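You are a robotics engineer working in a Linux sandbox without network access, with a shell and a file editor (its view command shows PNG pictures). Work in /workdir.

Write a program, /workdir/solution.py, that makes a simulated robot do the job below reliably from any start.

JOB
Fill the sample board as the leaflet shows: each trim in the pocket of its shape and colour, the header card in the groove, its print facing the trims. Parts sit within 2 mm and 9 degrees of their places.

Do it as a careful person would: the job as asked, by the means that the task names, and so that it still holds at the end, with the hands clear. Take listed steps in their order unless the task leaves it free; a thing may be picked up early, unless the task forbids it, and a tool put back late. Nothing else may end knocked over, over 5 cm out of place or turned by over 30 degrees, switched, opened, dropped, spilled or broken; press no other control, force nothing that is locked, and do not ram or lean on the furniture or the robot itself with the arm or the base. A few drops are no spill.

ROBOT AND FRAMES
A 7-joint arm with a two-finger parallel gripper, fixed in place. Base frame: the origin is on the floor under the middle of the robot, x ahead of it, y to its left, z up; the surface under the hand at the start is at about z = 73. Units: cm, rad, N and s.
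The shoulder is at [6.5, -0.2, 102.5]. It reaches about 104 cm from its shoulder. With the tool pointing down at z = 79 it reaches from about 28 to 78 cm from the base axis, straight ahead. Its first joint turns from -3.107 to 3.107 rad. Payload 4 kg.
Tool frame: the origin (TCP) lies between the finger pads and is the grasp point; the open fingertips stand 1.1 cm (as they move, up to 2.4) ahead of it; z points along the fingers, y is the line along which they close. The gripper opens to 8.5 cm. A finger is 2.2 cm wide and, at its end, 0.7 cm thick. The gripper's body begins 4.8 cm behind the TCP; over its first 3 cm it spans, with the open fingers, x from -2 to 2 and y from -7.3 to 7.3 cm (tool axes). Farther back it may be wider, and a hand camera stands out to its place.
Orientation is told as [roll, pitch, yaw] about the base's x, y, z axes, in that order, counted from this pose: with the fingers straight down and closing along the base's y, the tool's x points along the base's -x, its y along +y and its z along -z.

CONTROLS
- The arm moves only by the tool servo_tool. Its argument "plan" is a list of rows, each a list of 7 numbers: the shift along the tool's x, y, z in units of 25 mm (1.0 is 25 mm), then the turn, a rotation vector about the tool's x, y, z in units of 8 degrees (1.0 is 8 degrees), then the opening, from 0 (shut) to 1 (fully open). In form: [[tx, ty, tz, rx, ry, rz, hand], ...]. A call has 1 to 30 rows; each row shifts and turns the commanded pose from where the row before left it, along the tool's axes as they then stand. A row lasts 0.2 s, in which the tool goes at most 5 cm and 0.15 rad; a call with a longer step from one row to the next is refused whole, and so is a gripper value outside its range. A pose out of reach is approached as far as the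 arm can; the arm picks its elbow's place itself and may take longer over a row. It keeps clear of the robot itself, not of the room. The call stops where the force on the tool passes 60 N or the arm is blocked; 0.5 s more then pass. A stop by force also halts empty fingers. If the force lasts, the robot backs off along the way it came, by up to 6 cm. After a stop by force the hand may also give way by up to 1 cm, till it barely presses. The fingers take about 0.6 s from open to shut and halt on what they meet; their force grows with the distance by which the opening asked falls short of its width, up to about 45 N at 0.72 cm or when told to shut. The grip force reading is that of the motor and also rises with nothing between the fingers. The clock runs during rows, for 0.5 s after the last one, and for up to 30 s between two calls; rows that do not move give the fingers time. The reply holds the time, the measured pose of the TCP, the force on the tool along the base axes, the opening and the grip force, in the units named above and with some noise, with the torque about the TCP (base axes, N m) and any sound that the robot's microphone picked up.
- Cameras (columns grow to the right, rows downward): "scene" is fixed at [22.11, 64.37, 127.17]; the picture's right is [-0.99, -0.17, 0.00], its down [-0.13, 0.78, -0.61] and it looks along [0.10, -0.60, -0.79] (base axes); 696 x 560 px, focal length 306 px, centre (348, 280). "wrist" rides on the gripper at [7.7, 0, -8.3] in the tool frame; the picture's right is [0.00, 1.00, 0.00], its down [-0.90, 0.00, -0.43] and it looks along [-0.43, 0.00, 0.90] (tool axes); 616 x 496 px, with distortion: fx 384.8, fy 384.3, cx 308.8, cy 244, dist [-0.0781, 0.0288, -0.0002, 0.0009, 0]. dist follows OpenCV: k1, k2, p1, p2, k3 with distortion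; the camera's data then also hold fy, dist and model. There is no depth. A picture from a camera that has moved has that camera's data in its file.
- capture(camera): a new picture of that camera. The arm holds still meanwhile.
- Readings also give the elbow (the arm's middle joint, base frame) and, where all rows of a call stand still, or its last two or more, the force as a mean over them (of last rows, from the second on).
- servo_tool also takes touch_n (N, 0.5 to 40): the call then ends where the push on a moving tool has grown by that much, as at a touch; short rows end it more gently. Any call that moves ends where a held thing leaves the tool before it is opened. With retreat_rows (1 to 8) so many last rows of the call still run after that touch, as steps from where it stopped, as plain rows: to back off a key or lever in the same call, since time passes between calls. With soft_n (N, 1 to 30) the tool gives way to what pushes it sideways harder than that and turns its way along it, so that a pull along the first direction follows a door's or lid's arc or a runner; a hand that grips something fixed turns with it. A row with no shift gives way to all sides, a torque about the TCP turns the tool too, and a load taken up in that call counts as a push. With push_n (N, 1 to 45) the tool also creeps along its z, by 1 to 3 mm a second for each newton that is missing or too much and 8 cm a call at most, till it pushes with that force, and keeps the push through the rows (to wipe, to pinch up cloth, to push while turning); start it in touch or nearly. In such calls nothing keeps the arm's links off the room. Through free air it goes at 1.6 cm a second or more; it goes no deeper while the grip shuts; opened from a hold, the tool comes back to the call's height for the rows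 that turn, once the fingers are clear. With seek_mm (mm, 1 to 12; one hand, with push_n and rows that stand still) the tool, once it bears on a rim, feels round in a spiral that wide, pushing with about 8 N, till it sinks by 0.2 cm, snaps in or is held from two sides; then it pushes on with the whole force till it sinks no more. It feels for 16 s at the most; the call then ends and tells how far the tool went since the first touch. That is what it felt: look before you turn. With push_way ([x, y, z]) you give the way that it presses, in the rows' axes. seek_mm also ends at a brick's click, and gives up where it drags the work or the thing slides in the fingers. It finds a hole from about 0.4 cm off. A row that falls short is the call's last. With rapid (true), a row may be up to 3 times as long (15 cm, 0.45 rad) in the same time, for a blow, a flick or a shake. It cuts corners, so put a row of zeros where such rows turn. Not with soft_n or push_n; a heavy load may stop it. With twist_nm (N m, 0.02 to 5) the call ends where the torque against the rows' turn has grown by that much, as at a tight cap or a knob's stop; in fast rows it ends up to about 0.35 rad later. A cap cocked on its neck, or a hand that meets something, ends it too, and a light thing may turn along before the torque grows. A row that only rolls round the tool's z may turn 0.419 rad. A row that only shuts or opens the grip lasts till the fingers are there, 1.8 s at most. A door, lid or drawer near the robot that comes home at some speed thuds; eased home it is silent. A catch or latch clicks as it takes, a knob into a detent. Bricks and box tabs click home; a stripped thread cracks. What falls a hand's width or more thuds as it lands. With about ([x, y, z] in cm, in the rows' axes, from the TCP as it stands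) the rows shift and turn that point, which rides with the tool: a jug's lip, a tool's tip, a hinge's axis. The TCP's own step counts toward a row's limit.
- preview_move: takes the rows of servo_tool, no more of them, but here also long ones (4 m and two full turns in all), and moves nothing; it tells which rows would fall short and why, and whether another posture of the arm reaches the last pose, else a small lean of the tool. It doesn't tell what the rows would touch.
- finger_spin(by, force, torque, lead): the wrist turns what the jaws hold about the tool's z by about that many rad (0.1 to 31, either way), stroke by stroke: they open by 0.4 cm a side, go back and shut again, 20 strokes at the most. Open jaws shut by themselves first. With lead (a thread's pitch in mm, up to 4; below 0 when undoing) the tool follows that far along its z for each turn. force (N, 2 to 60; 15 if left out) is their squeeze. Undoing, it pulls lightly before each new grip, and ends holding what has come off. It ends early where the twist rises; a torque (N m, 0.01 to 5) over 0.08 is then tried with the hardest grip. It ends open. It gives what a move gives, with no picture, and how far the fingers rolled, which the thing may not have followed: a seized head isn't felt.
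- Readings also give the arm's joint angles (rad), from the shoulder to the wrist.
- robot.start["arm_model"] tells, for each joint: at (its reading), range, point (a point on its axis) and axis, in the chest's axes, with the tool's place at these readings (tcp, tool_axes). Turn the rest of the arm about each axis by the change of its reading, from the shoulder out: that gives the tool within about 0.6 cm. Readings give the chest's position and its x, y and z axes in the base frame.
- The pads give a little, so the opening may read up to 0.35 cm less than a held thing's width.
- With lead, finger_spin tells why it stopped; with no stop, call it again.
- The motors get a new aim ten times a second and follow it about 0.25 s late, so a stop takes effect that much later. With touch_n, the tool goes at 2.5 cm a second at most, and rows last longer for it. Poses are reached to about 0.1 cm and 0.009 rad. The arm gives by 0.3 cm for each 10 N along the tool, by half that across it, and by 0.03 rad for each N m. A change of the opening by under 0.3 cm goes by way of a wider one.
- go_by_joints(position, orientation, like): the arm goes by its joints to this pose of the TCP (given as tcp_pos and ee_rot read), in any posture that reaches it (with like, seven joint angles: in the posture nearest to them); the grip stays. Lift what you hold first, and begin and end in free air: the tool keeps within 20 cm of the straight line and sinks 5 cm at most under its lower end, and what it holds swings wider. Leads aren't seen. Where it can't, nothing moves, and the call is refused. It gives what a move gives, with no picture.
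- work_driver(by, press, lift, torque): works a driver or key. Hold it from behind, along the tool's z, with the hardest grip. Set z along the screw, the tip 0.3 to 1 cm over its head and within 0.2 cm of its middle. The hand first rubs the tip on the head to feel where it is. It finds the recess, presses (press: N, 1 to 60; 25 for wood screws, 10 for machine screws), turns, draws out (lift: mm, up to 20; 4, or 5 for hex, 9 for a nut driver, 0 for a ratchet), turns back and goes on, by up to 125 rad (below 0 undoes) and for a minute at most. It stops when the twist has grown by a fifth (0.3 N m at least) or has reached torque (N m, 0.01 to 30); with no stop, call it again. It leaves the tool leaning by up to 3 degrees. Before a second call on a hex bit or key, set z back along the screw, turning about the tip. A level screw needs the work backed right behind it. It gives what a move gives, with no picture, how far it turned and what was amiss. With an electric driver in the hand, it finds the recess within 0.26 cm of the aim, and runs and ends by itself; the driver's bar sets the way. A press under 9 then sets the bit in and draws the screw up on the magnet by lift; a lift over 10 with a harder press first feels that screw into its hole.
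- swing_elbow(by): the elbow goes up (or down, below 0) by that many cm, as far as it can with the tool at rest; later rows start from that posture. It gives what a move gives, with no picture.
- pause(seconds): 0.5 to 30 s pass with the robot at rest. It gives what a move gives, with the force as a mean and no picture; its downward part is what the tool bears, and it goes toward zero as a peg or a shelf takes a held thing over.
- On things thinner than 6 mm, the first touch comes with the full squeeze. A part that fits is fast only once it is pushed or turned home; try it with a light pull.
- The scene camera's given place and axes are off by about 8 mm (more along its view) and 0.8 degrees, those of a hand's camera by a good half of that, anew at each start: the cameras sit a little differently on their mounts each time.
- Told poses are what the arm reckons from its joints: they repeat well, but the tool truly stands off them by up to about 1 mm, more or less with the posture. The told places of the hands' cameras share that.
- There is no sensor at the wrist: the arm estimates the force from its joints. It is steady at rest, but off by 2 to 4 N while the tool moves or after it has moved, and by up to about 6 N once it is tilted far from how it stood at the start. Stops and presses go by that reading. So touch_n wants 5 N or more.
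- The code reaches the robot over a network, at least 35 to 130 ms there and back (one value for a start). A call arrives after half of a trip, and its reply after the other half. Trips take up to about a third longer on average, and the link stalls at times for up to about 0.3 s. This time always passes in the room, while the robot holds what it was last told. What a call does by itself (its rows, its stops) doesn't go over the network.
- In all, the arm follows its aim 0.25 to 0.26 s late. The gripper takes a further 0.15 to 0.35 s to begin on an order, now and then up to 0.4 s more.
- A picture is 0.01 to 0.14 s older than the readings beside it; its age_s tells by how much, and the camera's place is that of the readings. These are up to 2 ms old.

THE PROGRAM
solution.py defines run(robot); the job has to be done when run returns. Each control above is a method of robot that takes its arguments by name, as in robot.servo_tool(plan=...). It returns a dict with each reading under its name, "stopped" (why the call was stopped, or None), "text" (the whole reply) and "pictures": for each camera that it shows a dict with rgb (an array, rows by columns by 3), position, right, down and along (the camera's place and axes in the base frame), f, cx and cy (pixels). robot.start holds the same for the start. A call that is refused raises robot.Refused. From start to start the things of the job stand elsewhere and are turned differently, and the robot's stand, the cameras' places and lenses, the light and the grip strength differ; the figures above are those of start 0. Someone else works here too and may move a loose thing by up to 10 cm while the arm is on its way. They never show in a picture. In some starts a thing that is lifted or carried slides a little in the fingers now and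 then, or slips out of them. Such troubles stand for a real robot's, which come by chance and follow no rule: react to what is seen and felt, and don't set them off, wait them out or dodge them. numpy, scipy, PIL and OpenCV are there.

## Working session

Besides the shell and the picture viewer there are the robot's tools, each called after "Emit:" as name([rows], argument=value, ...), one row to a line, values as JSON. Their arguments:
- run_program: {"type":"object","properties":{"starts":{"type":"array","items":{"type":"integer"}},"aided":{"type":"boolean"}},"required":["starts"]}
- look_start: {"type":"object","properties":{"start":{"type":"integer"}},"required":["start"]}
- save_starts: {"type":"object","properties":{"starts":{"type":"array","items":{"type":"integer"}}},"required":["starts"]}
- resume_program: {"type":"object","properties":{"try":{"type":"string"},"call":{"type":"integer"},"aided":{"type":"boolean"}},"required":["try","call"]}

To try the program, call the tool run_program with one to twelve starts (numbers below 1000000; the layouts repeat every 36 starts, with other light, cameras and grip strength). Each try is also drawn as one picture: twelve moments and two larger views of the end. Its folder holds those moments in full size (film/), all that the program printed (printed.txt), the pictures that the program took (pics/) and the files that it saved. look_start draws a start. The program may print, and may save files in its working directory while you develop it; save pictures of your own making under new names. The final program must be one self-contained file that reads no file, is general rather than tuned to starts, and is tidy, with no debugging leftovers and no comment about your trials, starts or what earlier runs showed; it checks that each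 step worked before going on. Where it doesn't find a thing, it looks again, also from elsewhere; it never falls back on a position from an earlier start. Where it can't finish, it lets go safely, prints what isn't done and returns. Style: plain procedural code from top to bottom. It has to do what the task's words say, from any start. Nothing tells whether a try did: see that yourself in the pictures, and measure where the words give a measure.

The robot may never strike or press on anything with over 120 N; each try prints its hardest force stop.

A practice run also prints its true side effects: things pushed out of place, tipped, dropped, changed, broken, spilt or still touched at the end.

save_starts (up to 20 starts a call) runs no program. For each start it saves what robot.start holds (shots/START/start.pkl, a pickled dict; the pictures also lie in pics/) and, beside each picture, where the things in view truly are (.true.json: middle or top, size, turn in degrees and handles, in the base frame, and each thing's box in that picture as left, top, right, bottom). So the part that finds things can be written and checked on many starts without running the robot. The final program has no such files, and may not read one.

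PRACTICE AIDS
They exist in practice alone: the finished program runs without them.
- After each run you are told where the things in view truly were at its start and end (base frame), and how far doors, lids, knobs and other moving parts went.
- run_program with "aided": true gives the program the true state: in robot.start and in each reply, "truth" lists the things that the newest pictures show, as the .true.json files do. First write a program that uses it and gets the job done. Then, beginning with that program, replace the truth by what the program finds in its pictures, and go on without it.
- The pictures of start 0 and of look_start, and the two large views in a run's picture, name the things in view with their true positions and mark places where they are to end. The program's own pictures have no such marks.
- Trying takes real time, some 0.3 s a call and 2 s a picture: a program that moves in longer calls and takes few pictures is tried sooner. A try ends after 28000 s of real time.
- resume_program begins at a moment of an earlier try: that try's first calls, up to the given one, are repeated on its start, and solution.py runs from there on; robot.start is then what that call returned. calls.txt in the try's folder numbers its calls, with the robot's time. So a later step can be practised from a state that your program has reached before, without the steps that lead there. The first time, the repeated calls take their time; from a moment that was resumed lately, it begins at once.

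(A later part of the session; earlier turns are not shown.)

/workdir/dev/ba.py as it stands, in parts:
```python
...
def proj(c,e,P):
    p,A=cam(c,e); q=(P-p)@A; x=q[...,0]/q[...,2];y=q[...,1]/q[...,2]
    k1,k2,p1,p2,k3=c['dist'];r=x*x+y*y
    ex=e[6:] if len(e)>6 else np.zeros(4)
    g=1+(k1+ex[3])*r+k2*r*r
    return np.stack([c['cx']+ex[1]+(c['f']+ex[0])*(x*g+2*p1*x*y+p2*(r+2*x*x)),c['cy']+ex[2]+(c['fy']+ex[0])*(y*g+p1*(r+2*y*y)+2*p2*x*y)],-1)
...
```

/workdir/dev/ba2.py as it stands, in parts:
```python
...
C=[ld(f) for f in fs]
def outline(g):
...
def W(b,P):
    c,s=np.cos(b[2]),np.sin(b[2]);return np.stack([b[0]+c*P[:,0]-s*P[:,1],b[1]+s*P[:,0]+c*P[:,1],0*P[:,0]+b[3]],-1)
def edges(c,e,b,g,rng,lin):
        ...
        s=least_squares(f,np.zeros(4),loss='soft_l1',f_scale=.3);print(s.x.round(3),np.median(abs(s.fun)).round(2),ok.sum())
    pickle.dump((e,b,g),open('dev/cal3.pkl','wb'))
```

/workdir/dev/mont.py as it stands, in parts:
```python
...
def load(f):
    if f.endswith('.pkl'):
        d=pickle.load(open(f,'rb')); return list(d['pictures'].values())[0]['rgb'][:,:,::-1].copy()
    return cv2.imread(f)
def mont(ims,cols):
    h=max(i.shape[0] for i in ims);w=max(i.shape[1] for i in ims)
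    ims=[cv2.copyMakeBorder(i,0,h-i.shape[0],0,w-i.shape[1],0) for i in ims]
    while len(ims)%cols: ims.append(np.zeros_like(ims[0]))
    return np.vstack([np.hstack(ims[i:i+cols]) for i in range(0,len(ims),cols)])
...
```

Emit:
run_program(starts=[3], aided=true)

```text
start 3: the program ran to its end; ended at 250 s after 153 calls; force stops 0; side effects: none; picture: runs/005_start3/film.png
truly, at the start (base frame, cm): red buckle middle [32.0, -11.8, 73.6], turned -78.0 degrees; yellow buckle middle [30.0, 4.7, 73.6], turned 7.0 degrees; green buckle middle [37.5, 29.3, 73.6], turned -100.0 degrees; blue buckle middle [47.6, -30.2, 74.0], turned 152.0 degrees; red bell end middle [65.7, -28.8, 74.0], turned 54.0 degrees; yellow bell end middle [44.4, 18.4, 74.4], turned -23.0 degrees; green bell end middle [66.2, 22.8, 74.0], turned -177.0 degrees; blue bell end middle [33.5, -31.3, 74.0], turned 51.0 degrees; red twin lock middle [28.1, 13.8, 74.3], turned -2.0 degrees; yellow twin lock middle [65.4, 26.6, 74.3], turned 31.0 degrees; green twin lock middle [52.6, 25.2, 74.3], turned 177.0 degrees; blue twin lock middle [29.4, -26.2, 74.3], turned -179.0 degrees; red drum lock middle [40.9, -22.3, 74.8], turned 76.0 degrees; yellow drum lock middle [31.3, 20.0, 74.4], turned -72.0 degrees; green drum lock middle [29.8, -5.2, 74.4], turned -148.0 degrees; blue drum lock middle [38.1, -27.2, 74.8], turned 64.0 degrees
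truly, at the end (base frame, cm): red buckle middle [32.0, -11.8, 73.6], turned -78.0 degrees; yellow buckle middle [41.4, -0.8, 75.4], turned 90.0 degrees; green buckle middle [37.5, 29.3, 73.6], turned -100.0 degrees; blue buckle middle [47.6, -30.2, 74.0], turned 152.0 degrees; red bell end middle [65.7, -28.8, 74.0], turned 54.0 degrees; yellow bell end middle [44.4, 18.4, 74.4], turned -23.0 degrees; blue bell end middle [45.1, -11.6, 75.8], turned 139.0 degrees; red twin lock middle [47.5, 4.5, 75.7], turned -89.0 degrees; blue twin lock middle [48.7, -11.7, 76.1], turned -90.0 degrees; red drum lock middle [40.9, -22.3, 74.8], turned 76.0 degrees; yellow drum lock middle [31.3, 20.0, 74.4], turned -72.0 degrees; green drum lock middle [51.2, -6.3, 75.8], turned -115.0 degrees; blue drum lock middle [38.1, -27.2, 74.8], turned 64.0 degrees; header card middle [61.6, -3.8, 76.5], turned -93.0 degrees; sample board middle [46.3, -3.7, 74.2], turned -89.0 degrees; black trim tray middle [49.0, 16.8, 73.5], turned -90.0 degrees
e t 208.8 F [0.5, -0.5, 0.5] op 2.16 0.0
   truth blue bell end [45.1, -11.7, 75.8] 139.0 0
go [ 45.29 -11.68  82.9 ] err [ 0.04  0.05 -0.35] [ 0.002 -0.     0.025] None t 210.4 F [0.4, 0.4, 0.1] op 2.16 0.0
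   truth blue bell end [45.1, -11.7, 75.8] 139.0 0
===== yellow buckle
go [30.   4.7 83. ] err [-0.35 -0.36 -0.21] [0.005 0.003 0.026] None t 218.1 F [-0.2, 0.6, 0.3] op 4.16 0.1
   truth yellow buckle [30.0, 4.7, 73.6] 7.0 0
go [30.   4.7 76.1] err [-0.37 -0.29 -0.22] [0.005 0.003 0.026] None t 219.9 F [0.6, 0.5, 0.6] op 4.16 0.1
   truth yellow buckle [30.0, 4.7, 73.6] 7.0 0
go [30.   4.7 76.1] err [-0.35 -0.29 -0.2 ] [0.005 0.003 0.026] None t 221.9 F [0.8, 1.0, 0.4] op 2.68 22.6
   truth yellow buckle [30.1, 4.5, 73.6] 8.0 0
go [30.   4.7 82. ] err [-0.35 -0.34 -0.22] [0.005 0.003 0.026] None t 223.4 F [-1.2, -0.5, 0.4] op 2.68 22.8
   truth yellow buckle [30.1, 4.4, 79.5] 8.0 0
go [41.25 -1.2  82.  ] err [-0.18 -0.15 -0.26] [0.007 0.003 0.019] None t 226.4 F [-1.3, 1.4, 1.3] op 2.68 22.8
go [41.25 -1.2  78.  ] err [-0.27 -0.07 -0.24] [0.007 0.003 0.028] None t 227.8 F [-0.3, 0.3, -0.3] op 2.68 22.4
   truth yellow buckle [40.9, -0.7, 75.5] 92.0 1
go [41.25 -1.2  77.1 ] err [-0.23 -0.08  0.59] [0.007 0.002 0.028] stopped in row 3: the force on the tool changed by as much as was asked; the commanded pose now lies on the row's line, as far along as the tool got t 229.1 F [-0.8, 0.5, 0.8] op 2.68 22.8
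   truth yellow buckle [41.0, -0.7, 75.4] 91.0 1
go [41.02 -1.28 77.69] err [ 0.38 -0.02 -0.02] [ 0.    -0.002 -0.022] None t 246.5 F [-0.6, 3.1, 8.4] op 2.68 22.7
time: 246.5
tcp_pos: [41.4, -1.3, 77.67]
ee_rot: [0.0, 0.007, -1.565]
contact_force: [-0.6, 3.1, 8.4]
mean force: [-0.11, -0.2, 8.69]
torque: [-0.44, 0.02, -0.15]
opening: 2.68
finger_force: 22.7
joint angles: [-0.346, 0.632, -0.41, 2.147, 0.539, 0.461, 1.091]
elbow: [28.99, -8.88, 136.6]
joints allow a turn about the tool's z of: [5.934, -2.618]
the tool went since the first touch: [0.35, -0.02, -0.01]
chest position: [0.0, -0.0, 102.46]
chest axes: [[1.0, 0.0, 0.0001], [0.0, 1.0, 0.0], [-0.0001, 0.0, 1.0]] 12.621674537658691
   truth yellow buckle [41.4, -0.8, 75.4] 90.0 1
go [41.4  -1.3  77.67] err [0.   0.01 0.01] [-0.002 -0.003 -0.   ] None t 248.7 F [-0.5, 0.9, 1.6] op 3.41 0.1
   truth yellow buckle [41.4, -0.8, 75.4] 90.0 0
go [41.4  -1.3  82.67] err [-0.13 -0.08 -0.33] [-0.002 -0.004  0.017] None t 250.4 F [-0.2, -1.6, 0.0] op 3.41 0.1
   truth yellow buckle [41.4, -0.8, 75.4] 90.0 0
```

```bash
cd /workdir; d=$(ls -d runs/* | tail -1); echo $d; grep -v -E '^(chest|elbow|joint|torque|ee_rot|time|finger_f|opening)' $d/printed.txt | sed 's/  */ /g' | cut -c1-260
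```

```text
runs/005_start3
go [33. -2. 80.] err [-0.04 0.01 -0.05] [ 0.004 -0.005 -0.003] None t 3.2 F [0.6, 0.2, 0.4] op 0.0 18.5
go [33. -2. 80.] err [-0.02 0.01 -0.03] [ 0.002 -0.005 -0.001] None t 4.1 F [0.5, 0.2, 0.2] op 0.0 18.7
go [33. -2. 80.] err [-0.03 0.01 -0.03] [ 0.002 -0.005 -0.001] None t 5.1 F [0.7, 0.4, 0.1] op 0.0 18.9
go [33. -2. 80.] err [-0.03 0.01 -0.03] [ 0.002 -0.005 -0.001] None t 6.1 F [0.6, 0.2, 0.0] op 0.0 18.2
go [34. -1. 76.3] err [ 0.01 0.03 -0.02] [ 0.002 -0.005 -0.001] None t 7.4 F [0.6, 0.7, 0.7] op 0.0 18.5
go [34. -1. 74.5] err [0.03 0.01 0.87] [ 0.002 -0.005 -0.001] stopped in row 12: the force on the tool changed by as much as was asked; the commanded pose now lies on the row's line, as far along as the tool got t 10.4 F [0.8, -0.8, 2.0] op 0.0 18.3
tcp_pos: [34.03, -0.99, 75.37]
contact_force: [0.8, -0.8, 2.0]
stopped in row 12: the force on the tool changed by as much as was asked; the commanded pose now lies on the row's line, as far along as the tool got
go [34.03 -0.99 75.37] err [0.01 0. 0. ] [ 0. 0.007 -0.001] None t 11.8 F [0.2, -0.6, 1.8] op 0.0 18.8
go [34.03 -0.99 75.47] err [ 0.02 0. -0.02] [ 0. 0.007 -0.001] None t 13.2 F [0.2, 0.0, 1.5] op 0.0 18.2
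go [34.03 -0.99 75.57] err [0.01 0. 0. ] [ 0. 0.007 -0.001] None t 14.5 F [0.2, 0.0, 1.3] op 0.0 18.2
go [34.03 -0.99 75.67] err [-0.01 0. -0.01] [ 0. 0.007 -0.001] None t 15.9 F [0.0, 0.1, 1.2] op 0.0 18.8
go [34. -1. 76.3] err [ 0.03 0.02 -0.04] [ 0. 0.007 -0.001] None t 17.2 F [0.2, 0.7, 0.1] op 2.68 0.1
go [34. -1. 74.5] err [ 0.03 -0.01 0.84] [ 0. 0.007 -0.001] stopped in row 12: the force on the tool changed by as much as was asked; the commanded pose now lies on the row's line, as far along as the tool got t 20.2 F [0.3, 0.6, 0.7] op 2.68 0.1
go [34.03 -1.01 75.34] err [-0.01 0.03 0. ] [-0.005 0. -0.001] None t 21.6 F [0.3, 0.6, 0.3] op 2.68 0.1
go [34.03 -1.01 75.44] err [0. 0.03 0.02] [-0.005 0. -0.001] None t 23.0 F [0.2, 0.9, 0.6] op 2.68 0.0
go [34.03 -1.01 75.54] err [-0.02 0.04 0.01] [-0.005 0. -0.001] None t 24.3 F [0.4, 1.1, 1.4] op 2.68 0.1
go [34.03 -1.01 75.64] err [-0.03 0.03 0.01] [-0.005 0. -0.001] None t 25.7 F [0.4, 1.3, 1.8] op 2.68 0.0
go [34. -1. 76.3] err [ 0.01 0.04 -0.01] [ 0.002 -0.005 -0.002] None t 27.1 F [0.5, -0.3, 0.2] op 4.39 0.2
go [34. -1. 74.5] err [-0.05 0.04 0.66] [ 0.002 -0.003 -0.002] stopped in row 14: the force on the tool changed by as much as was asked; the commanded pose now lies on the row's line, as far along as the tool got t 30.5 F [0.3, 0.5, 1.5] op 4.39 0.2
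go [33.95 -0.96 75.16] err [-0.02 -0.02 0.01] [-0.003 -0. 0.004] None t 31.8 F [0.1, 0.6, 1.5] op 4.39 0.1
go [33.95 -0.96 75.26] err [-0.02 -0.01 0.03] [-0.003 -0. 0.004] None t 33.2 F [0.0, 0.9, 1.1] op 4.39 0.1
go [33.95 -0.96 75.36] err [ 0. -0.02 0.02] [-0.003 -0. 0.004] None t 34.6 F [-0.2, 0.8, 1.3] op 4.39 0.2
go [33.95 -0.96 75.46] err [ 0. -0.04 0.02] [-0.003 -0. 0.004] None t 35.9 F [-0.2, 0.5, 0.5] op 4.39 0.1
go [34. -1. 82.] err [-0.01 0.04 0.03] [-0.003 -0.002 0.004] None t 37.1 F [0.7, 0.8, 1.1] op 2.99 0.0
step 4
go [51.37 -6.3 81.08] err [ 0.02 0.11 -0. ] [-0.003 0.002 0.004] None t 38.9 F [0.8, 2.3, 1.0] op 2.99 0.0
go [51.37 -6.3 81.08] err [0. 0.1 0.02] [-0.003 -0. 0.004] None t 40.4 F [0.9, 2.5, 0.7] op 2.99 0.0
go [51.37 -6.3 80.08] err [-0.05 0.12 0.01] [-0.003 -0. 0.004] None t 41.4 F [0.6, 0.8, 0.0] op 2.99 0.0
go [51.37 -6.3 80.08] err [-0.04 0.11 0.03] [-0.003 -0. 0.004] None t 42.9 F [0.6, 1.1, -0.3] op 2.99 0.1
go [45.17 -0.87 82.83] err [-0.03 0.05 -0.04] [-0.003 -0.002 0.004] None t 44.3 F [-0.8, -0.1, 1.4] op 2.99 0.0
go [45.17 -0.87 82.83] err [-0.03 0.05 -0.03] [-0.003 -0. 0.004] None t 45.9 F [-1.1, 0.3, 1.2] op 2.99 0.1
go [45.17 -0.87 81.83] err [-0.06 0.05 -0.06] [-0.003 -0. 0.004] None t 46.8 F [-0.5, 1.1, 1.9] op 2.99 0.1
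go [45.17 -0.87 81.83] err [-0.04 0.05 -0.03] [-0.003 -0. 0.004] None t 48.4 F [-0.5, 1.3, 1.9] op 2.99 0.0
go [51.07 -1.71 82.09] err [-0.03 0.04 0.02] [-0.003 -0. 0.004] None t 49.5 F [-0.9, -1.0, -0.7] op 2.99 0.1
go [51.07 -1.71 82.09] err [-0.03 0.04 0.01] [-0.003 -0. 0.004] None t 51.1 F [-0.8, -1.3, -0.3] op 2.99 0.1
go [51.07 -1.71 81.09] err [-0.12 0.12 -0.03] [-0.003 -0. 0.004] None t 52.1 F [-0.8, -1.8, 0.4] op 2.99 0.1
go [51.07 -1.71 81.09] err [-0.1 0.1 0.01] [-0.003 -0. 0.004] None t 53.6 F [-0.6, -1.4, 0.1] op 2.99 0.0
step 0.5
go [54.35 -0.84 81.01] err [-0.08 0.07 -0.06] [-0.003 -0. 0.004] None t 54.6 F [1.0, -0.1, 2.1] op 2.99 0.1
go [54.35 -0.84 81.01] err [-0.09 0.06 -0.03] [-0.003 -0. 0.004] None t 56.2 F [1.4, -0.4, 2.0] op 2.99 0.0
go [54.35 -0.84 80.01] err [-0.05 0.09 0. ] [-0.003 -0. 0.004] None t 57.3 F [0.1, 0.6, 0.9] op 2.99 0.0
go [54.35 -0.84 80.01] err [-0.05 0.09 0.02] [-0.003 -0. 0.004] None t 58.9 F [0.0, 0.8, 1.2] op 2.99 0.2
go [53.57 -8.66 82.46] err [0.02 0.06 0.04] [-0.003 -0.002 0.004] None t 60.3 F [1.1, 0.2, 0.9] op 2.99 0.1
go [53.57 -8.66 82.46] err [0.02 0.09 0.04] [-0.003 -0. 0.004] None t 61.8 F [1.0, 0.2, 1.1] op 2.99 0.1
go [53.57 -8.66 81.46] err [-0.03 0.12 0.01] [-0.003 -0. 0.004] None t 63.0 F [0.1, 0.7, 0.5] op 2.99 0.1
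go [53.57 -8.66 81.46] err [-0.02 0.11 0.03] [-0.003 -0. 0.004] None t 64.5 F [-0.2, 0.5, 0.5] op 2.99 0.2
go [46.76 -0.37 82.08] err [0. 0.09 0.04] [-0.005 -0.002 0.004] None t 65.9 F [1.5, -0.2, 1.7] op 2.99 0.1
go [46.76 -0.37 82.08] err [0.02 0.07 0.02] [-0.003 -0. 0.004] None t 67.5 F [1.3, -0.1, 2.0] op 2.99 0.1
go [46.76 -0.37 81.08] err [0. 0.09 0.02] [-0.003 -0. 0.004] None t 68.6 F [-0.4, 0.1, 2.7] op 2.99 0.1
go [46.76 -0.37 81.08] err [0.01 0.08 0.04] [-0.003 -0. 0.004] None t 70.2 F [-0.2, 0.0, 2.5] op 2.99 0.0
step 0.1
go [48. -4.77 81.06] err [-0.04 0.06 -0.01] [-0.003 -0. 0.004] None t 71.4 F [-0.5, 1.3, 0.9] op 2.99 0.0
go [48. -4.77 81.06] err [-0.04 0.08 0. ] [-0.003 -0. 0.004] None t 72.9 F [-0.7, 0.9, 0.8] op 2.99 0.0
go [48. -4.77 80.06] err [-0.02 0.02 -0.01] [-0.003 -0. 0.004] None t 75.7 F [-1.4, 0.1, 1.6] op 2.99 0.0
go [48. -4.77 80.06] err [-0.01 0.02 0.01] [-0.003 -0. 0.004] None t 77.3 F [-1.6, 0.0, 1.5] op 2.99 0.1
go [46.24 -2.29 82.29] err [0.02 0.08 0.02] [-0.003 -0.002 0.004] None t 78.2 F [-0.3, -0.8, 0.1] op 2.99 0.1
go [46.24 -2.29 82.29] err [0.02 0.06 0.01] [-0.003 -0. 0.004] None t 79.8 F [-0.2, -0.7, 0.2] op 2.99 0.0
go [46.24 -2.29 81.29] err [-0.04 0.09 -0.01] [-0.003 -0. 0.004] None t 82.5 F [-0.3, -0.3, 1.6] op 2.99 0.1
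go [46.24 -2.29 81.29] err [-0.03 0.08 0.01] [-0.003 -0. 0.004] None t 84.1 F [-0.3, -0.3, 1.4] op 2.99 0.1
go [51.15 -5.16 82.99] err [-0.01 0.1 0.04] [-0.003 -0. 0.004] None t 85.3 F [-0.3, -1.3, -0.5] op 2.99 0.1
go [51.15 -5.16 82.99] err [-0.02 0.11 0.05] [-0.003 -0. 0.004] None t 86.8 F [-0.1, -1.2, -0.8] op 2.99 0.1
go [51.15 -5.16 81.99] err [-0.02 0.07 0.03] [-0.003 -0. 0.004] None t 89.6 F [0.0, 0.8, 0.5] op 2.99 0.1
go [51.15 -5.16 81.99] err [-0.01 0.07 0.04] [-0.003 -0. 0.004] None t 91.2 F [0.0, 0.7, 0.7] op 2.99 0.0
===== green drum lock
go [29.8 -5.2 83. ] err [0.04 0.05 0.1 ] [0.003 0.001 0.002] None t 95.3 F [-0.2, -0.1, 1.2] op 3.28 0.1
 truth green drum lock [29.8, -5.2, 74.4] -148.0 0
go [29.8 -5.2 76.1] err [0.01 0.02 0.03] [0.003 0.002 0.002] None t 97.2 F [0.1, -1.1, 1.1] op 3.28 0.1
 truth green drum lock [29.8, -5.2, 74.4] -148.0 0
go [29.8 -5.2 76.1] err [0.02 0.01 0.04] [0.001 0.003 0.002] None t 99.2 F [0.2, -1.2, 1.0] op 1.77 22.7
 truth green drum lock [29.8, -5.2, 74.4] -148.0 0
go [29.8 -5.2 82. ] err [-0.02 0.03 0.09] [0. 0. 0.002] None t 100.7 F [0.3, 0.1, 0.8] op 1.77 22.7
 truth green drum lock [29.8, -5.2, 80.3] -148.0 0
go [52.25 -6.6 82. ] err [0.06 0.1 0.1 ] [-0. 0.002 0.005] None t 102.7 F [-0.1, -0.2, 1.1] op 1.77 22.6
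go [52.25 -6.6 78. ] err [-0.03 0.08 0.07] [-0. 0.002 0.003] None t 104.1 F [0.3, 0.6, 1.5] op 1.77 22.5
 truth green drum lock [52.2, -6.5, 76.3] -118.0 0
go [52.25 -6.6 77.1 ] err [ 0. -0.01 0.78] [-0. 0.002 0.005] stopped in row 7: the force on the tool changed by as much as was asked; the commanded pose now lies on the row's line, as far along as the tool got t 106.0 F [-0.4, 0.7, 1.5] op 1.77 22.9
 truth green drum lock [52.2, -6.6, 76.1] -118.0 0
go [52.25 -6.61 77.88] err [-0.36 0.09 -0.39] [-0.009 0.012 0.014] stopped in row 2: it sank and bears again, or is held from two sides; the commanded pose is now the measured one t 117.5 F [1.1, 0.4, 0.8] op 1.77 23.2
tcp_pos: [51.89, -6.52, 77.49]
contact_force: [1.1, 0.4, 0.8]
mean force: [-0.2, -0.79, 8.15]
the tool went since the first touch: [-0.39, 0.06, -0.37]
stopped in row 2: it sank and bears again, or is held from two sides; the commanded pose is now the measured one 9.867820024490356
 truth green drum lock [51.8, -6.6, 75.8] -117.0 2
go [51.89 -6.52 77.49] err [0.01 0.01 0.02] [-0. 0.002 -0.002] None t 119.4 F [0.3, 0.3, 1.0] op 2.47 0.1
 truth green drum lock [51.8, -6.6, 75.8] -117.0 0
go [51.89 -6.52 82.49] err [-0.05 0.02 -0.01] [-0. 0.002 -0.002] None t 121.0 F [-0.4, -0.7, 0.0] op 2.47 0.0
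 truth green drum lock [51.8, -6.6, 75.8] -117.0 0
===== red twin lock
go [28.1 13.8 83. ] err [-0.05 0.02 0.16] [-0.002 0.005 -0. ] None t 126.1 F [0.1, -0.3, 1.0] op 4.08 0.1
 truth red twin lock [28.1, 13.8, 74.3] -2.0 0
go [28.1 13.8 76.1] err [0. 0.04 0.17] [-0.002 0.005 -0. ] None t 127.9 F [0.4, 0.6, 2.3] op 4.08 0.0
 truth red twin lock [28.1, 13.8, 74.3] -2.0 0
go [28.1 13.8 76.1] err [0. 0.04 0.19] [-0.002 0.005 -0. ] None t 129.9 F [0.6, 1.2, 2.4] op 2.6 22.7
 truth red twin lock [28.1, 13.8, 74.3] -2.0 0
go [28.1 13.8 82. ] err [-0.03 0.04 0.15] [-0.002 0.005 -0. ] None t 131.4 F [0.3, -0.7, 0.2] op 2.6 22.3
 truth red twin lock [28.0, 13.8, 80.2] -2.0 0
go [48.75 4.2 82. ] err [0. 0.02 0.07] [ 0.002 0.003 -0.004] None t 134.4 F [1.0, 0.0, 1.9] op 2.6 23.0
go [48.75 4.2 78. ] err [-0.03 -0.06 0.08] [ 0.002 0.003 -0.002] None t 135.8 F [-0.1, 1.7, 1.0] op 2.6 23.2
 truth red twin lock [48.7, 4.1, 76.1] -90.0 0
go [48.75 4.2 77.1 ] err [ 0. -0.05 0.98] [ 0.002 0.003 -0.002] stopped in row 4: the force on the tool changed by as much as was asked; the commanded pose now lies on the row's line, as far along as the tool got t 137.4 F [-0.4, 1.6, 1.3] op 2.6 23.2
 truth red twin lock [48.8, 4.1, 76.1] -90.0 0
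go [48.75 4.15 78.08] err [-1.2 0.32 -0.43] [-0.006 0.002 0.017] None t 150.2 F [-0.8, -4.4, 10.3] op 2.6 22.9
tcp_pos: [47.55, 4.47, 77.65]
contact_force: [-0.8, -4.4, 10.3]
mean force: [0.54, -0.66, 8.89]
the tool went since the first touch: [-1.21, 0.31, -0.4]
 truth red twin lock [47.6, 4.4, 75.7] -89.0 0
go [47.55 4.47 77.65] err [-0.03 -0.01 0.01] [0. 0. 0.] None t 152.5 F [-0.3, 0.6, 0.9] op 3.33 0.1
 truth red twin lock [47.5, 4.4, 75.7] -89.0 0
go [47.55 4.47 82.65] err [-0.11 0.31 -0.41] [ 0.002 0. -0. ] None t 154.1 F [-0.4, 0.5, 0.6] op 3.33 0.0
 truth red twin lock [47.5, 4.4, 75.7] -89.0 0
===== blue twin lock
go [ 29.4 -26.2 83. ] err [ 0.04 0.21 -0.48] [0.004 0. 0.005] None t 158.6 F [0.6, 0.3, -0.1] op 2.81 0.0
 truth blue twin lock [29.4, -26.2, 74.3] -179.0 0
go [ 29.4 -26.2 76.1] err [-0.01 0.31 -0.54] [0.004 0.002 0.005] None t 160.4 F [0.1, -0.8, 1.7] op 2.81 0.0
 truth blue twin lock [29.4, -26.2, 74.3] -179.0 0
go [ 29.4 -26.2 76.1] err [ 0.04 0.26 -0.5 ] [0.004 0.002 0.005] None t 162.4 F [-1.0, -0.6, 1.4] op 1.33 23.1
 truth blue twin lock [29.3, -25.9, 74.3] -179.0 0
go [ 29.4 -26.2 82. ] err [ 0.09 0.22 -0.42] [0.004 0. 0.005] None t 163.9 F [-1.2, 0.8, -0.9] op 1.33 23.5
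 truth blue twin lock [29.4, -25.9, 80.3] -179.0 0
go [ 48.75 -12. 82. ] err [ 0.02 0.34 -0.45] [0.002 0.004 0.004] None t 167.2 F [0.7, 0.4, 0.7] op 1.27 23.3
go [ 48.75 -12. 78. ] err [-0.01 0.33 -0.46] [0.002 0.004 0.002] None t 168.5 F [0.1, 1.4, 2.0] op 1.27 22.8
 truth blue twin lock [48.7, -11.7, 76.3] -90.0 0
go [ 48.75 -12. 77.1 ] err [-0.02 0.32 0.28] [0.002 0.004 0.002] stopped in row 4: the force on the tool changed by as much as was asked; the commanded pose now lies on the row's line, as far along as the tool got t 169.9 F [-0.3, 1.1, 1.9] op 1.27 22.8
 truth blue twin lock [48.7, -11.8, 76.1] -90.0 0
go [ 48.73 -11.68 77.38] err [0. 0. 0.] [0. 0. 0.] None t 171.6 F [-0.4, 1.1, 1.6] op 2.0 0.1
 truth blue twin lock [48.7, -11.8, 76.1] -90.0 0
go [ 48.73 -11.68 82.38] err [-0.01 0.01 0. ] [0. 0. 0.] None t 173.2 F [-0.3, 0.8, 0.1] op 2.0 0.0
 truth blue twin lock [48.7, -11.8, 76.1] -90.0 0
===== blue bell end
go [ 33.5 -31.3 83. ] err [ 0.05 -0.04 -0.04] [0.004 0.002 0.002] None t 177.3 F [-0.4, 0.9, 1.5] op 2.99 0.0
 truth blue bell end [33.5, -31.3, 74.0] 51.0 0
go [ 33.5 -31.3 76.1] err [ 0.02 -0.06 -0.09] [ 0.002 -0.003 0.004] None t 179.1 F [-0.4, 0.3, 0.2] op 2.99 0.0
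 truth blue bell end [33.5, -31.3, 74.0] 51.0 0
go [ 33.5 -31.3 76.1] err [ 0.02 -0.05 -0.01] [ 0.002 -0.003 0.004] None t 181.4 F [-0.5, 0.4, -0.1] op 1.35 22.8
 truth blue bell end [33.5, -31.3, 74.0] 50.0 0
go [ 33.5 -31.3 82. ] err [ 0.05 -0.04 -0.01] [ 0.002 -0.003 0.004] None t 182.8 F [-1.6, -0.1, -0.3] op 1.35 23.5
 truth blue bell end [33.5, -31.2, 79.9] 50.0 0
go [ 45.25 -12. 82. ] err [0. 0.02 0.05] [ 0.004 -0.002 -0.002] None t 186.1 F [-0.5, 0.0, 1.0] op 1.35 22.8
go [ 45.25 -12. 78. ] err [0.02 0.03 0.03] [0.004 0. 0.007] None t 187.4 F [0.1, 1.0, 2.6] op 1.35 22.6
 truth blue bell end [45.1, -12.0, 76.0] 141.0 0
go [ 45.25 -12. 77.1 ] err [0.02 0.02 0.79] [0.004 0. 0.007] stopped in row 5: the force on the tool changed by as much as was asked; the commanded pose now lies on the row's line, as far along as the tool got t 189.1 F [0.1, 1.1, 1.9] op 1.35 22.9
 truth blue bell end [45.1, -12.0, 75.8] 140.0 0
go [ 45.27 -11.98 77.89] err [0.02 0.3 0.01] [-0.008 -0.002 -0.027] None t 206.3 F [-0.7, -1.8, 8.5] op 1.35 23.2
tcp_pos: [45.29, -11.68, 77.9]
contact_force: [-0.7, -1.8, 8.5]
mean force: [-0.03, 0.57, 9.16]
the tool went since the first touch: [0.01, 0.33, 0.0]
 truth blue bell end [45.2, -11.7, 75.8] 139.0 0
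go [ 45.29 -11.68 77.9 ] err [-0.01 0. 0. ] [ 0.002 -0. 0. ] None t 208.8 F [0.5, -0.5, 0.5] op 2.16 0.0
 truth blue bell end [45.1, -11.7, 75.8] 139.0 0
go [ 45.29 -11.68 82.9 ] err [ 0.04 0.05 -0.35] [ 0.002 -0. 0.025] None t 210.4 F [0.4, 0.4, 0.1] op 2.16 0.0
 truth blue bell end [45.1, -11.7, 75.8] 139.0 0
===== yellow buckle
go [30. 4.7 83. ] err [-0.35 -0.36 -0.21] [0.005 0.003 0.026] None t 218.1 F [-0.2, 0.6, 0.3] op 4.16 0.1
 truth yellow buckle [30.0, 4.7, 73.6] 7.0 0
go [30. 4.7 76.1] err [-0.37 -0.29 -0.22] [0.005 0.003 0.026] None t 219.9 F [0.6, 0.5, 0.6] op 4.16 0.1
 truth yellow buckle [30.0, 4.7, 73.6] 7.0 0
go [30. 4.7 76.1] err [-0.35 -0.29 -0.2 ] [0.005 0.003 0.026] None t 221.9 F [0.8, 1.0, 0.4] op 2.68 22.6
 truth yellow buckle [30.1, 4.5, 73.6] 8.0 0
go [30. 4.7 82. ] err [-0.35 -0.34 -0.22] [0.005 0.003 0.026] None t 223.4 F [-1.2, -0.5, 0.4] op 2.68 22.8
 truth yellow buckle [30.1, 4.4, 79.5] 8.0 0
go [41.25 -1.2 82. ] err [-0.18 -0.15 -0.26] [0.007 0.003 0.019] None t 226.4 F [-1.3, 1.4, 1.3] op 2.68 22.8
go [41.25 -1.2 78. ] err [-0.27 -0.07 -0.24] [0.007 0.003 0.028] None t 227.8 F [-0.3, 0.3, -0.3] op 2.68 22.4
 truth yellow buckle [40.9, -0.7, 75.5] 92.0 1
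go [41.25 -1.2 77.1 ] err [-0.23 -0.08 0.59] [0.007 0.002 0.028] stopped in row 3: the force on the tool changed by as much as was asked; the commanded pose now lies on the row's line, as far along as the tool got t 229.1 F [-0.8, 0.5, 0.8] op 2.68 22.8
 truth yellow buckle [41.0, -0.7, 75.4] 91.0 1
go [41.02 -1.28 77.69] err [ 0.38 -0.02 -0.02] [ 0. -0.002 -0.022] None t 246.5 F [-0.6, 3.1, 8.4] op 2.68 22.7
tcp_pos: [41.4, -1.3, 77.67]
contact_force: [-0.6, 3.1, 8.4]
mean force: [-0.11, -0.2, 8.69]
the tool went since the first touch: [0.35, -0.02, -0.01]
 truth yellow buckle [41.4, -0.8, 75.4] 90.0 1
go [41.4 -1.3 77.67] err [0. 0.01 0.01] [-0.002 -0.003 -0. ] None t 248.7 F [-0.5, 0.9, 1.6] op 3.41 0.1
 truth yellow buckle [41.4, -0.8, 75.4] 90.0 0
go [41.4 -1.3 82.67] err [-0.13 -0.08 -0.33] [-0.002 -0.004 0.017] None t 250.4 F [-0.2, -1.6, 0.0] op 3.41 0.1
 truth yellow buckle [41.4, -0.8, 75.4] 90.0 0
```

```bash
cd /workdir; cat > dev/ba3.py <<'EOF'
from ba2 import *
np.set_printoptions(suppress=True,linewidth=200)
e,b,g=pickle.load(open('dev/cal3.pkl','rb'))
E=[edges(c,e,b,g,2,1) for c in C]
g=np.array([5.4,5,1.5,-2,-6,1.9,2.7,1.4,1.6,4.5,2.8]);P0=outline(g)[0]
def res(x):
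    P=W(np.r_[x[6:9],74.78],P0)
    return np.concatenate([((proj(c,x[:6],P[ok])-u[ok])*n[ok]).sum(1)+x[9] for c,(ok,u,n) in zip(C,E)])
s=least_squares(res,np.r_[e[:6],b[:3],0],loss='soft_l1',f_scale=.5,x_scale='jac');print(s.x.round(4),np.median(abs(s.fun)))
e=s.x[:6];b=np.r_[s.x[6:9],74.78]
B=[]
for c,(ok,u,n) in zip(C,E):
    f=lambda x:((proj(c,e+x[:6],W(b,P0[ok]))-u[ok])*n[ok]).sum(1)+x[6]
    s=least_squares(f,np.zeros(7),loss='soft_l1',f_scale=.3,x_scale='jac');B.append(e+s.x[:6]);print(s.x.round(4),np.median(abs(s.fun)).round(3))
pickle.dump((e,b,B),open('dev/cal3b.pkl','wb'))
def ortho(c,e,x0,x1,y0,y1,z,k):
    X,Y=np.meshgrid(np.arange(x0,x1,1/k),np.arange(y1,y0,-1/k));P=W(b,np.c_[X.ravel(),Y.ravel()]);P[:,2]=z
    u=proj(c,e,P).reshape(X.shape+(2,)).astype(np.float32)
    im=cv2.remap(c['rgb'][:,:,::-1].copy(),u[...,0],u[...,1],cv2.INTER_CUBIC);im=(255*(im/255)**.7).astype(np.uint8)
    for x in np.arange(np.ceil(x0),x1):
        for y in np.arange(np.ceil(y0),y1):
            p=(int(round((x-x0)*k)),int(round((y1-y)*k)));cv2.drawMarker(im,p,(255,255,0),0,7)
            if x==np.ceil(x0)+1 or y==np.ceil(y0)+1: cv2.putText(im,f'{x:.0f},{y:.0f}',(p[0]+3,p[1]-3),0,.4,(255,0,0))
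    return im
ims=[]
for i in (3,6,9,5):
    ims.append(np.hstack([ortho(C[i],B[i],-9,-5,6,10.5,75.38,70),ortho(C[i],B[i],5,9,6,10.5,75.38,70),ortho(C[i],B[i],-12.5,-8.5,-10,-5.5,74.78,70)]))
cv2.imwrite('v/a.png',np.vstack([mont(ims,2),mont([ortho(C[i],B[i],-14,14,-11,19,74.78,30) for i in (4,7)],2)]))
EOF
python3 dev/ba3.py
```

```text
[ 0.4776  0.474   0.3993  0.0044  0.0062 -0.0035 47.2431 -3.8854 -1.5703 -0.1581] 0.3223500903196217
[-0.0649 -0.025   0.0404 -0.001   0.0014  0.0007 -0.1671] 0.093
[-0.0375 -0.0827 -0.045  -0.0017  0.002  -0.0007 -0.1871] 0.101
[-0.0294 -0.0203  0.029  -0.0012  0.0003  0.0002 -0.1488] 0.11
[ 0.0614  0.0158  0.0295  0.0006 -0.0015 -0.0006 -0.0796] 0.133
[ 0.0109 -0.0065 -0.0427  0.0024  0.0003 -0.0009 -0.244 ] 0.121
[ 0.0105  0.0047  0.0262 -0.0005 -0.0002 -0.0012 -0.1329] 0.064
[ 0.0536 -0.006   0.0112 -0.0005 -0.001  -0.0009  0.0097] 0.085
[ 0.0901  0.0029 -0.0213  0.0019 -0.0046  0.0002 -0.1358] 0.121
[ 0.0408  0.006  -0.0035 -0.0004 -0.0016 -0.0004 -0.1474] 0.071
[ 0.016  -0.0366 -0.0349 -0.0032 -0.0013 -0.0013 -0.0383] 0.121
[ 0.0864 -0.1589  0.0069 -0.0039 -0.0027  0.0009 -0.181 ] 0.104
[ 0.0128  0.0793 -0.0054  0.0007 -0.0017 -0.0003 -0.1756] 0.084
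[ 0.0245  0.0642 -0.0022  0.0001 -0.0004  0.0003 -0.1641] 0.105
[-0.0088 -0.0087 -0.0035  0.0001  0.0002  0.0005 -0.0765] 0.129
[-0.1498 -0.0534 -0.0564 -0.0027  0.0044  0.0014 -0.3241] 0.119
[-0.0345 -0.0309  0.0157 -0.0005  0.0013  0.0003 -0.1708] 0.127
[-0.03   -0.0166 -0.0005 -0.0007  0.0002 -0.     -0.0331] 0.142
[-0.0538 -0.2286 -0.0786 -0.0072  0.0024 -0.0011 -0.2036] 0.114
```

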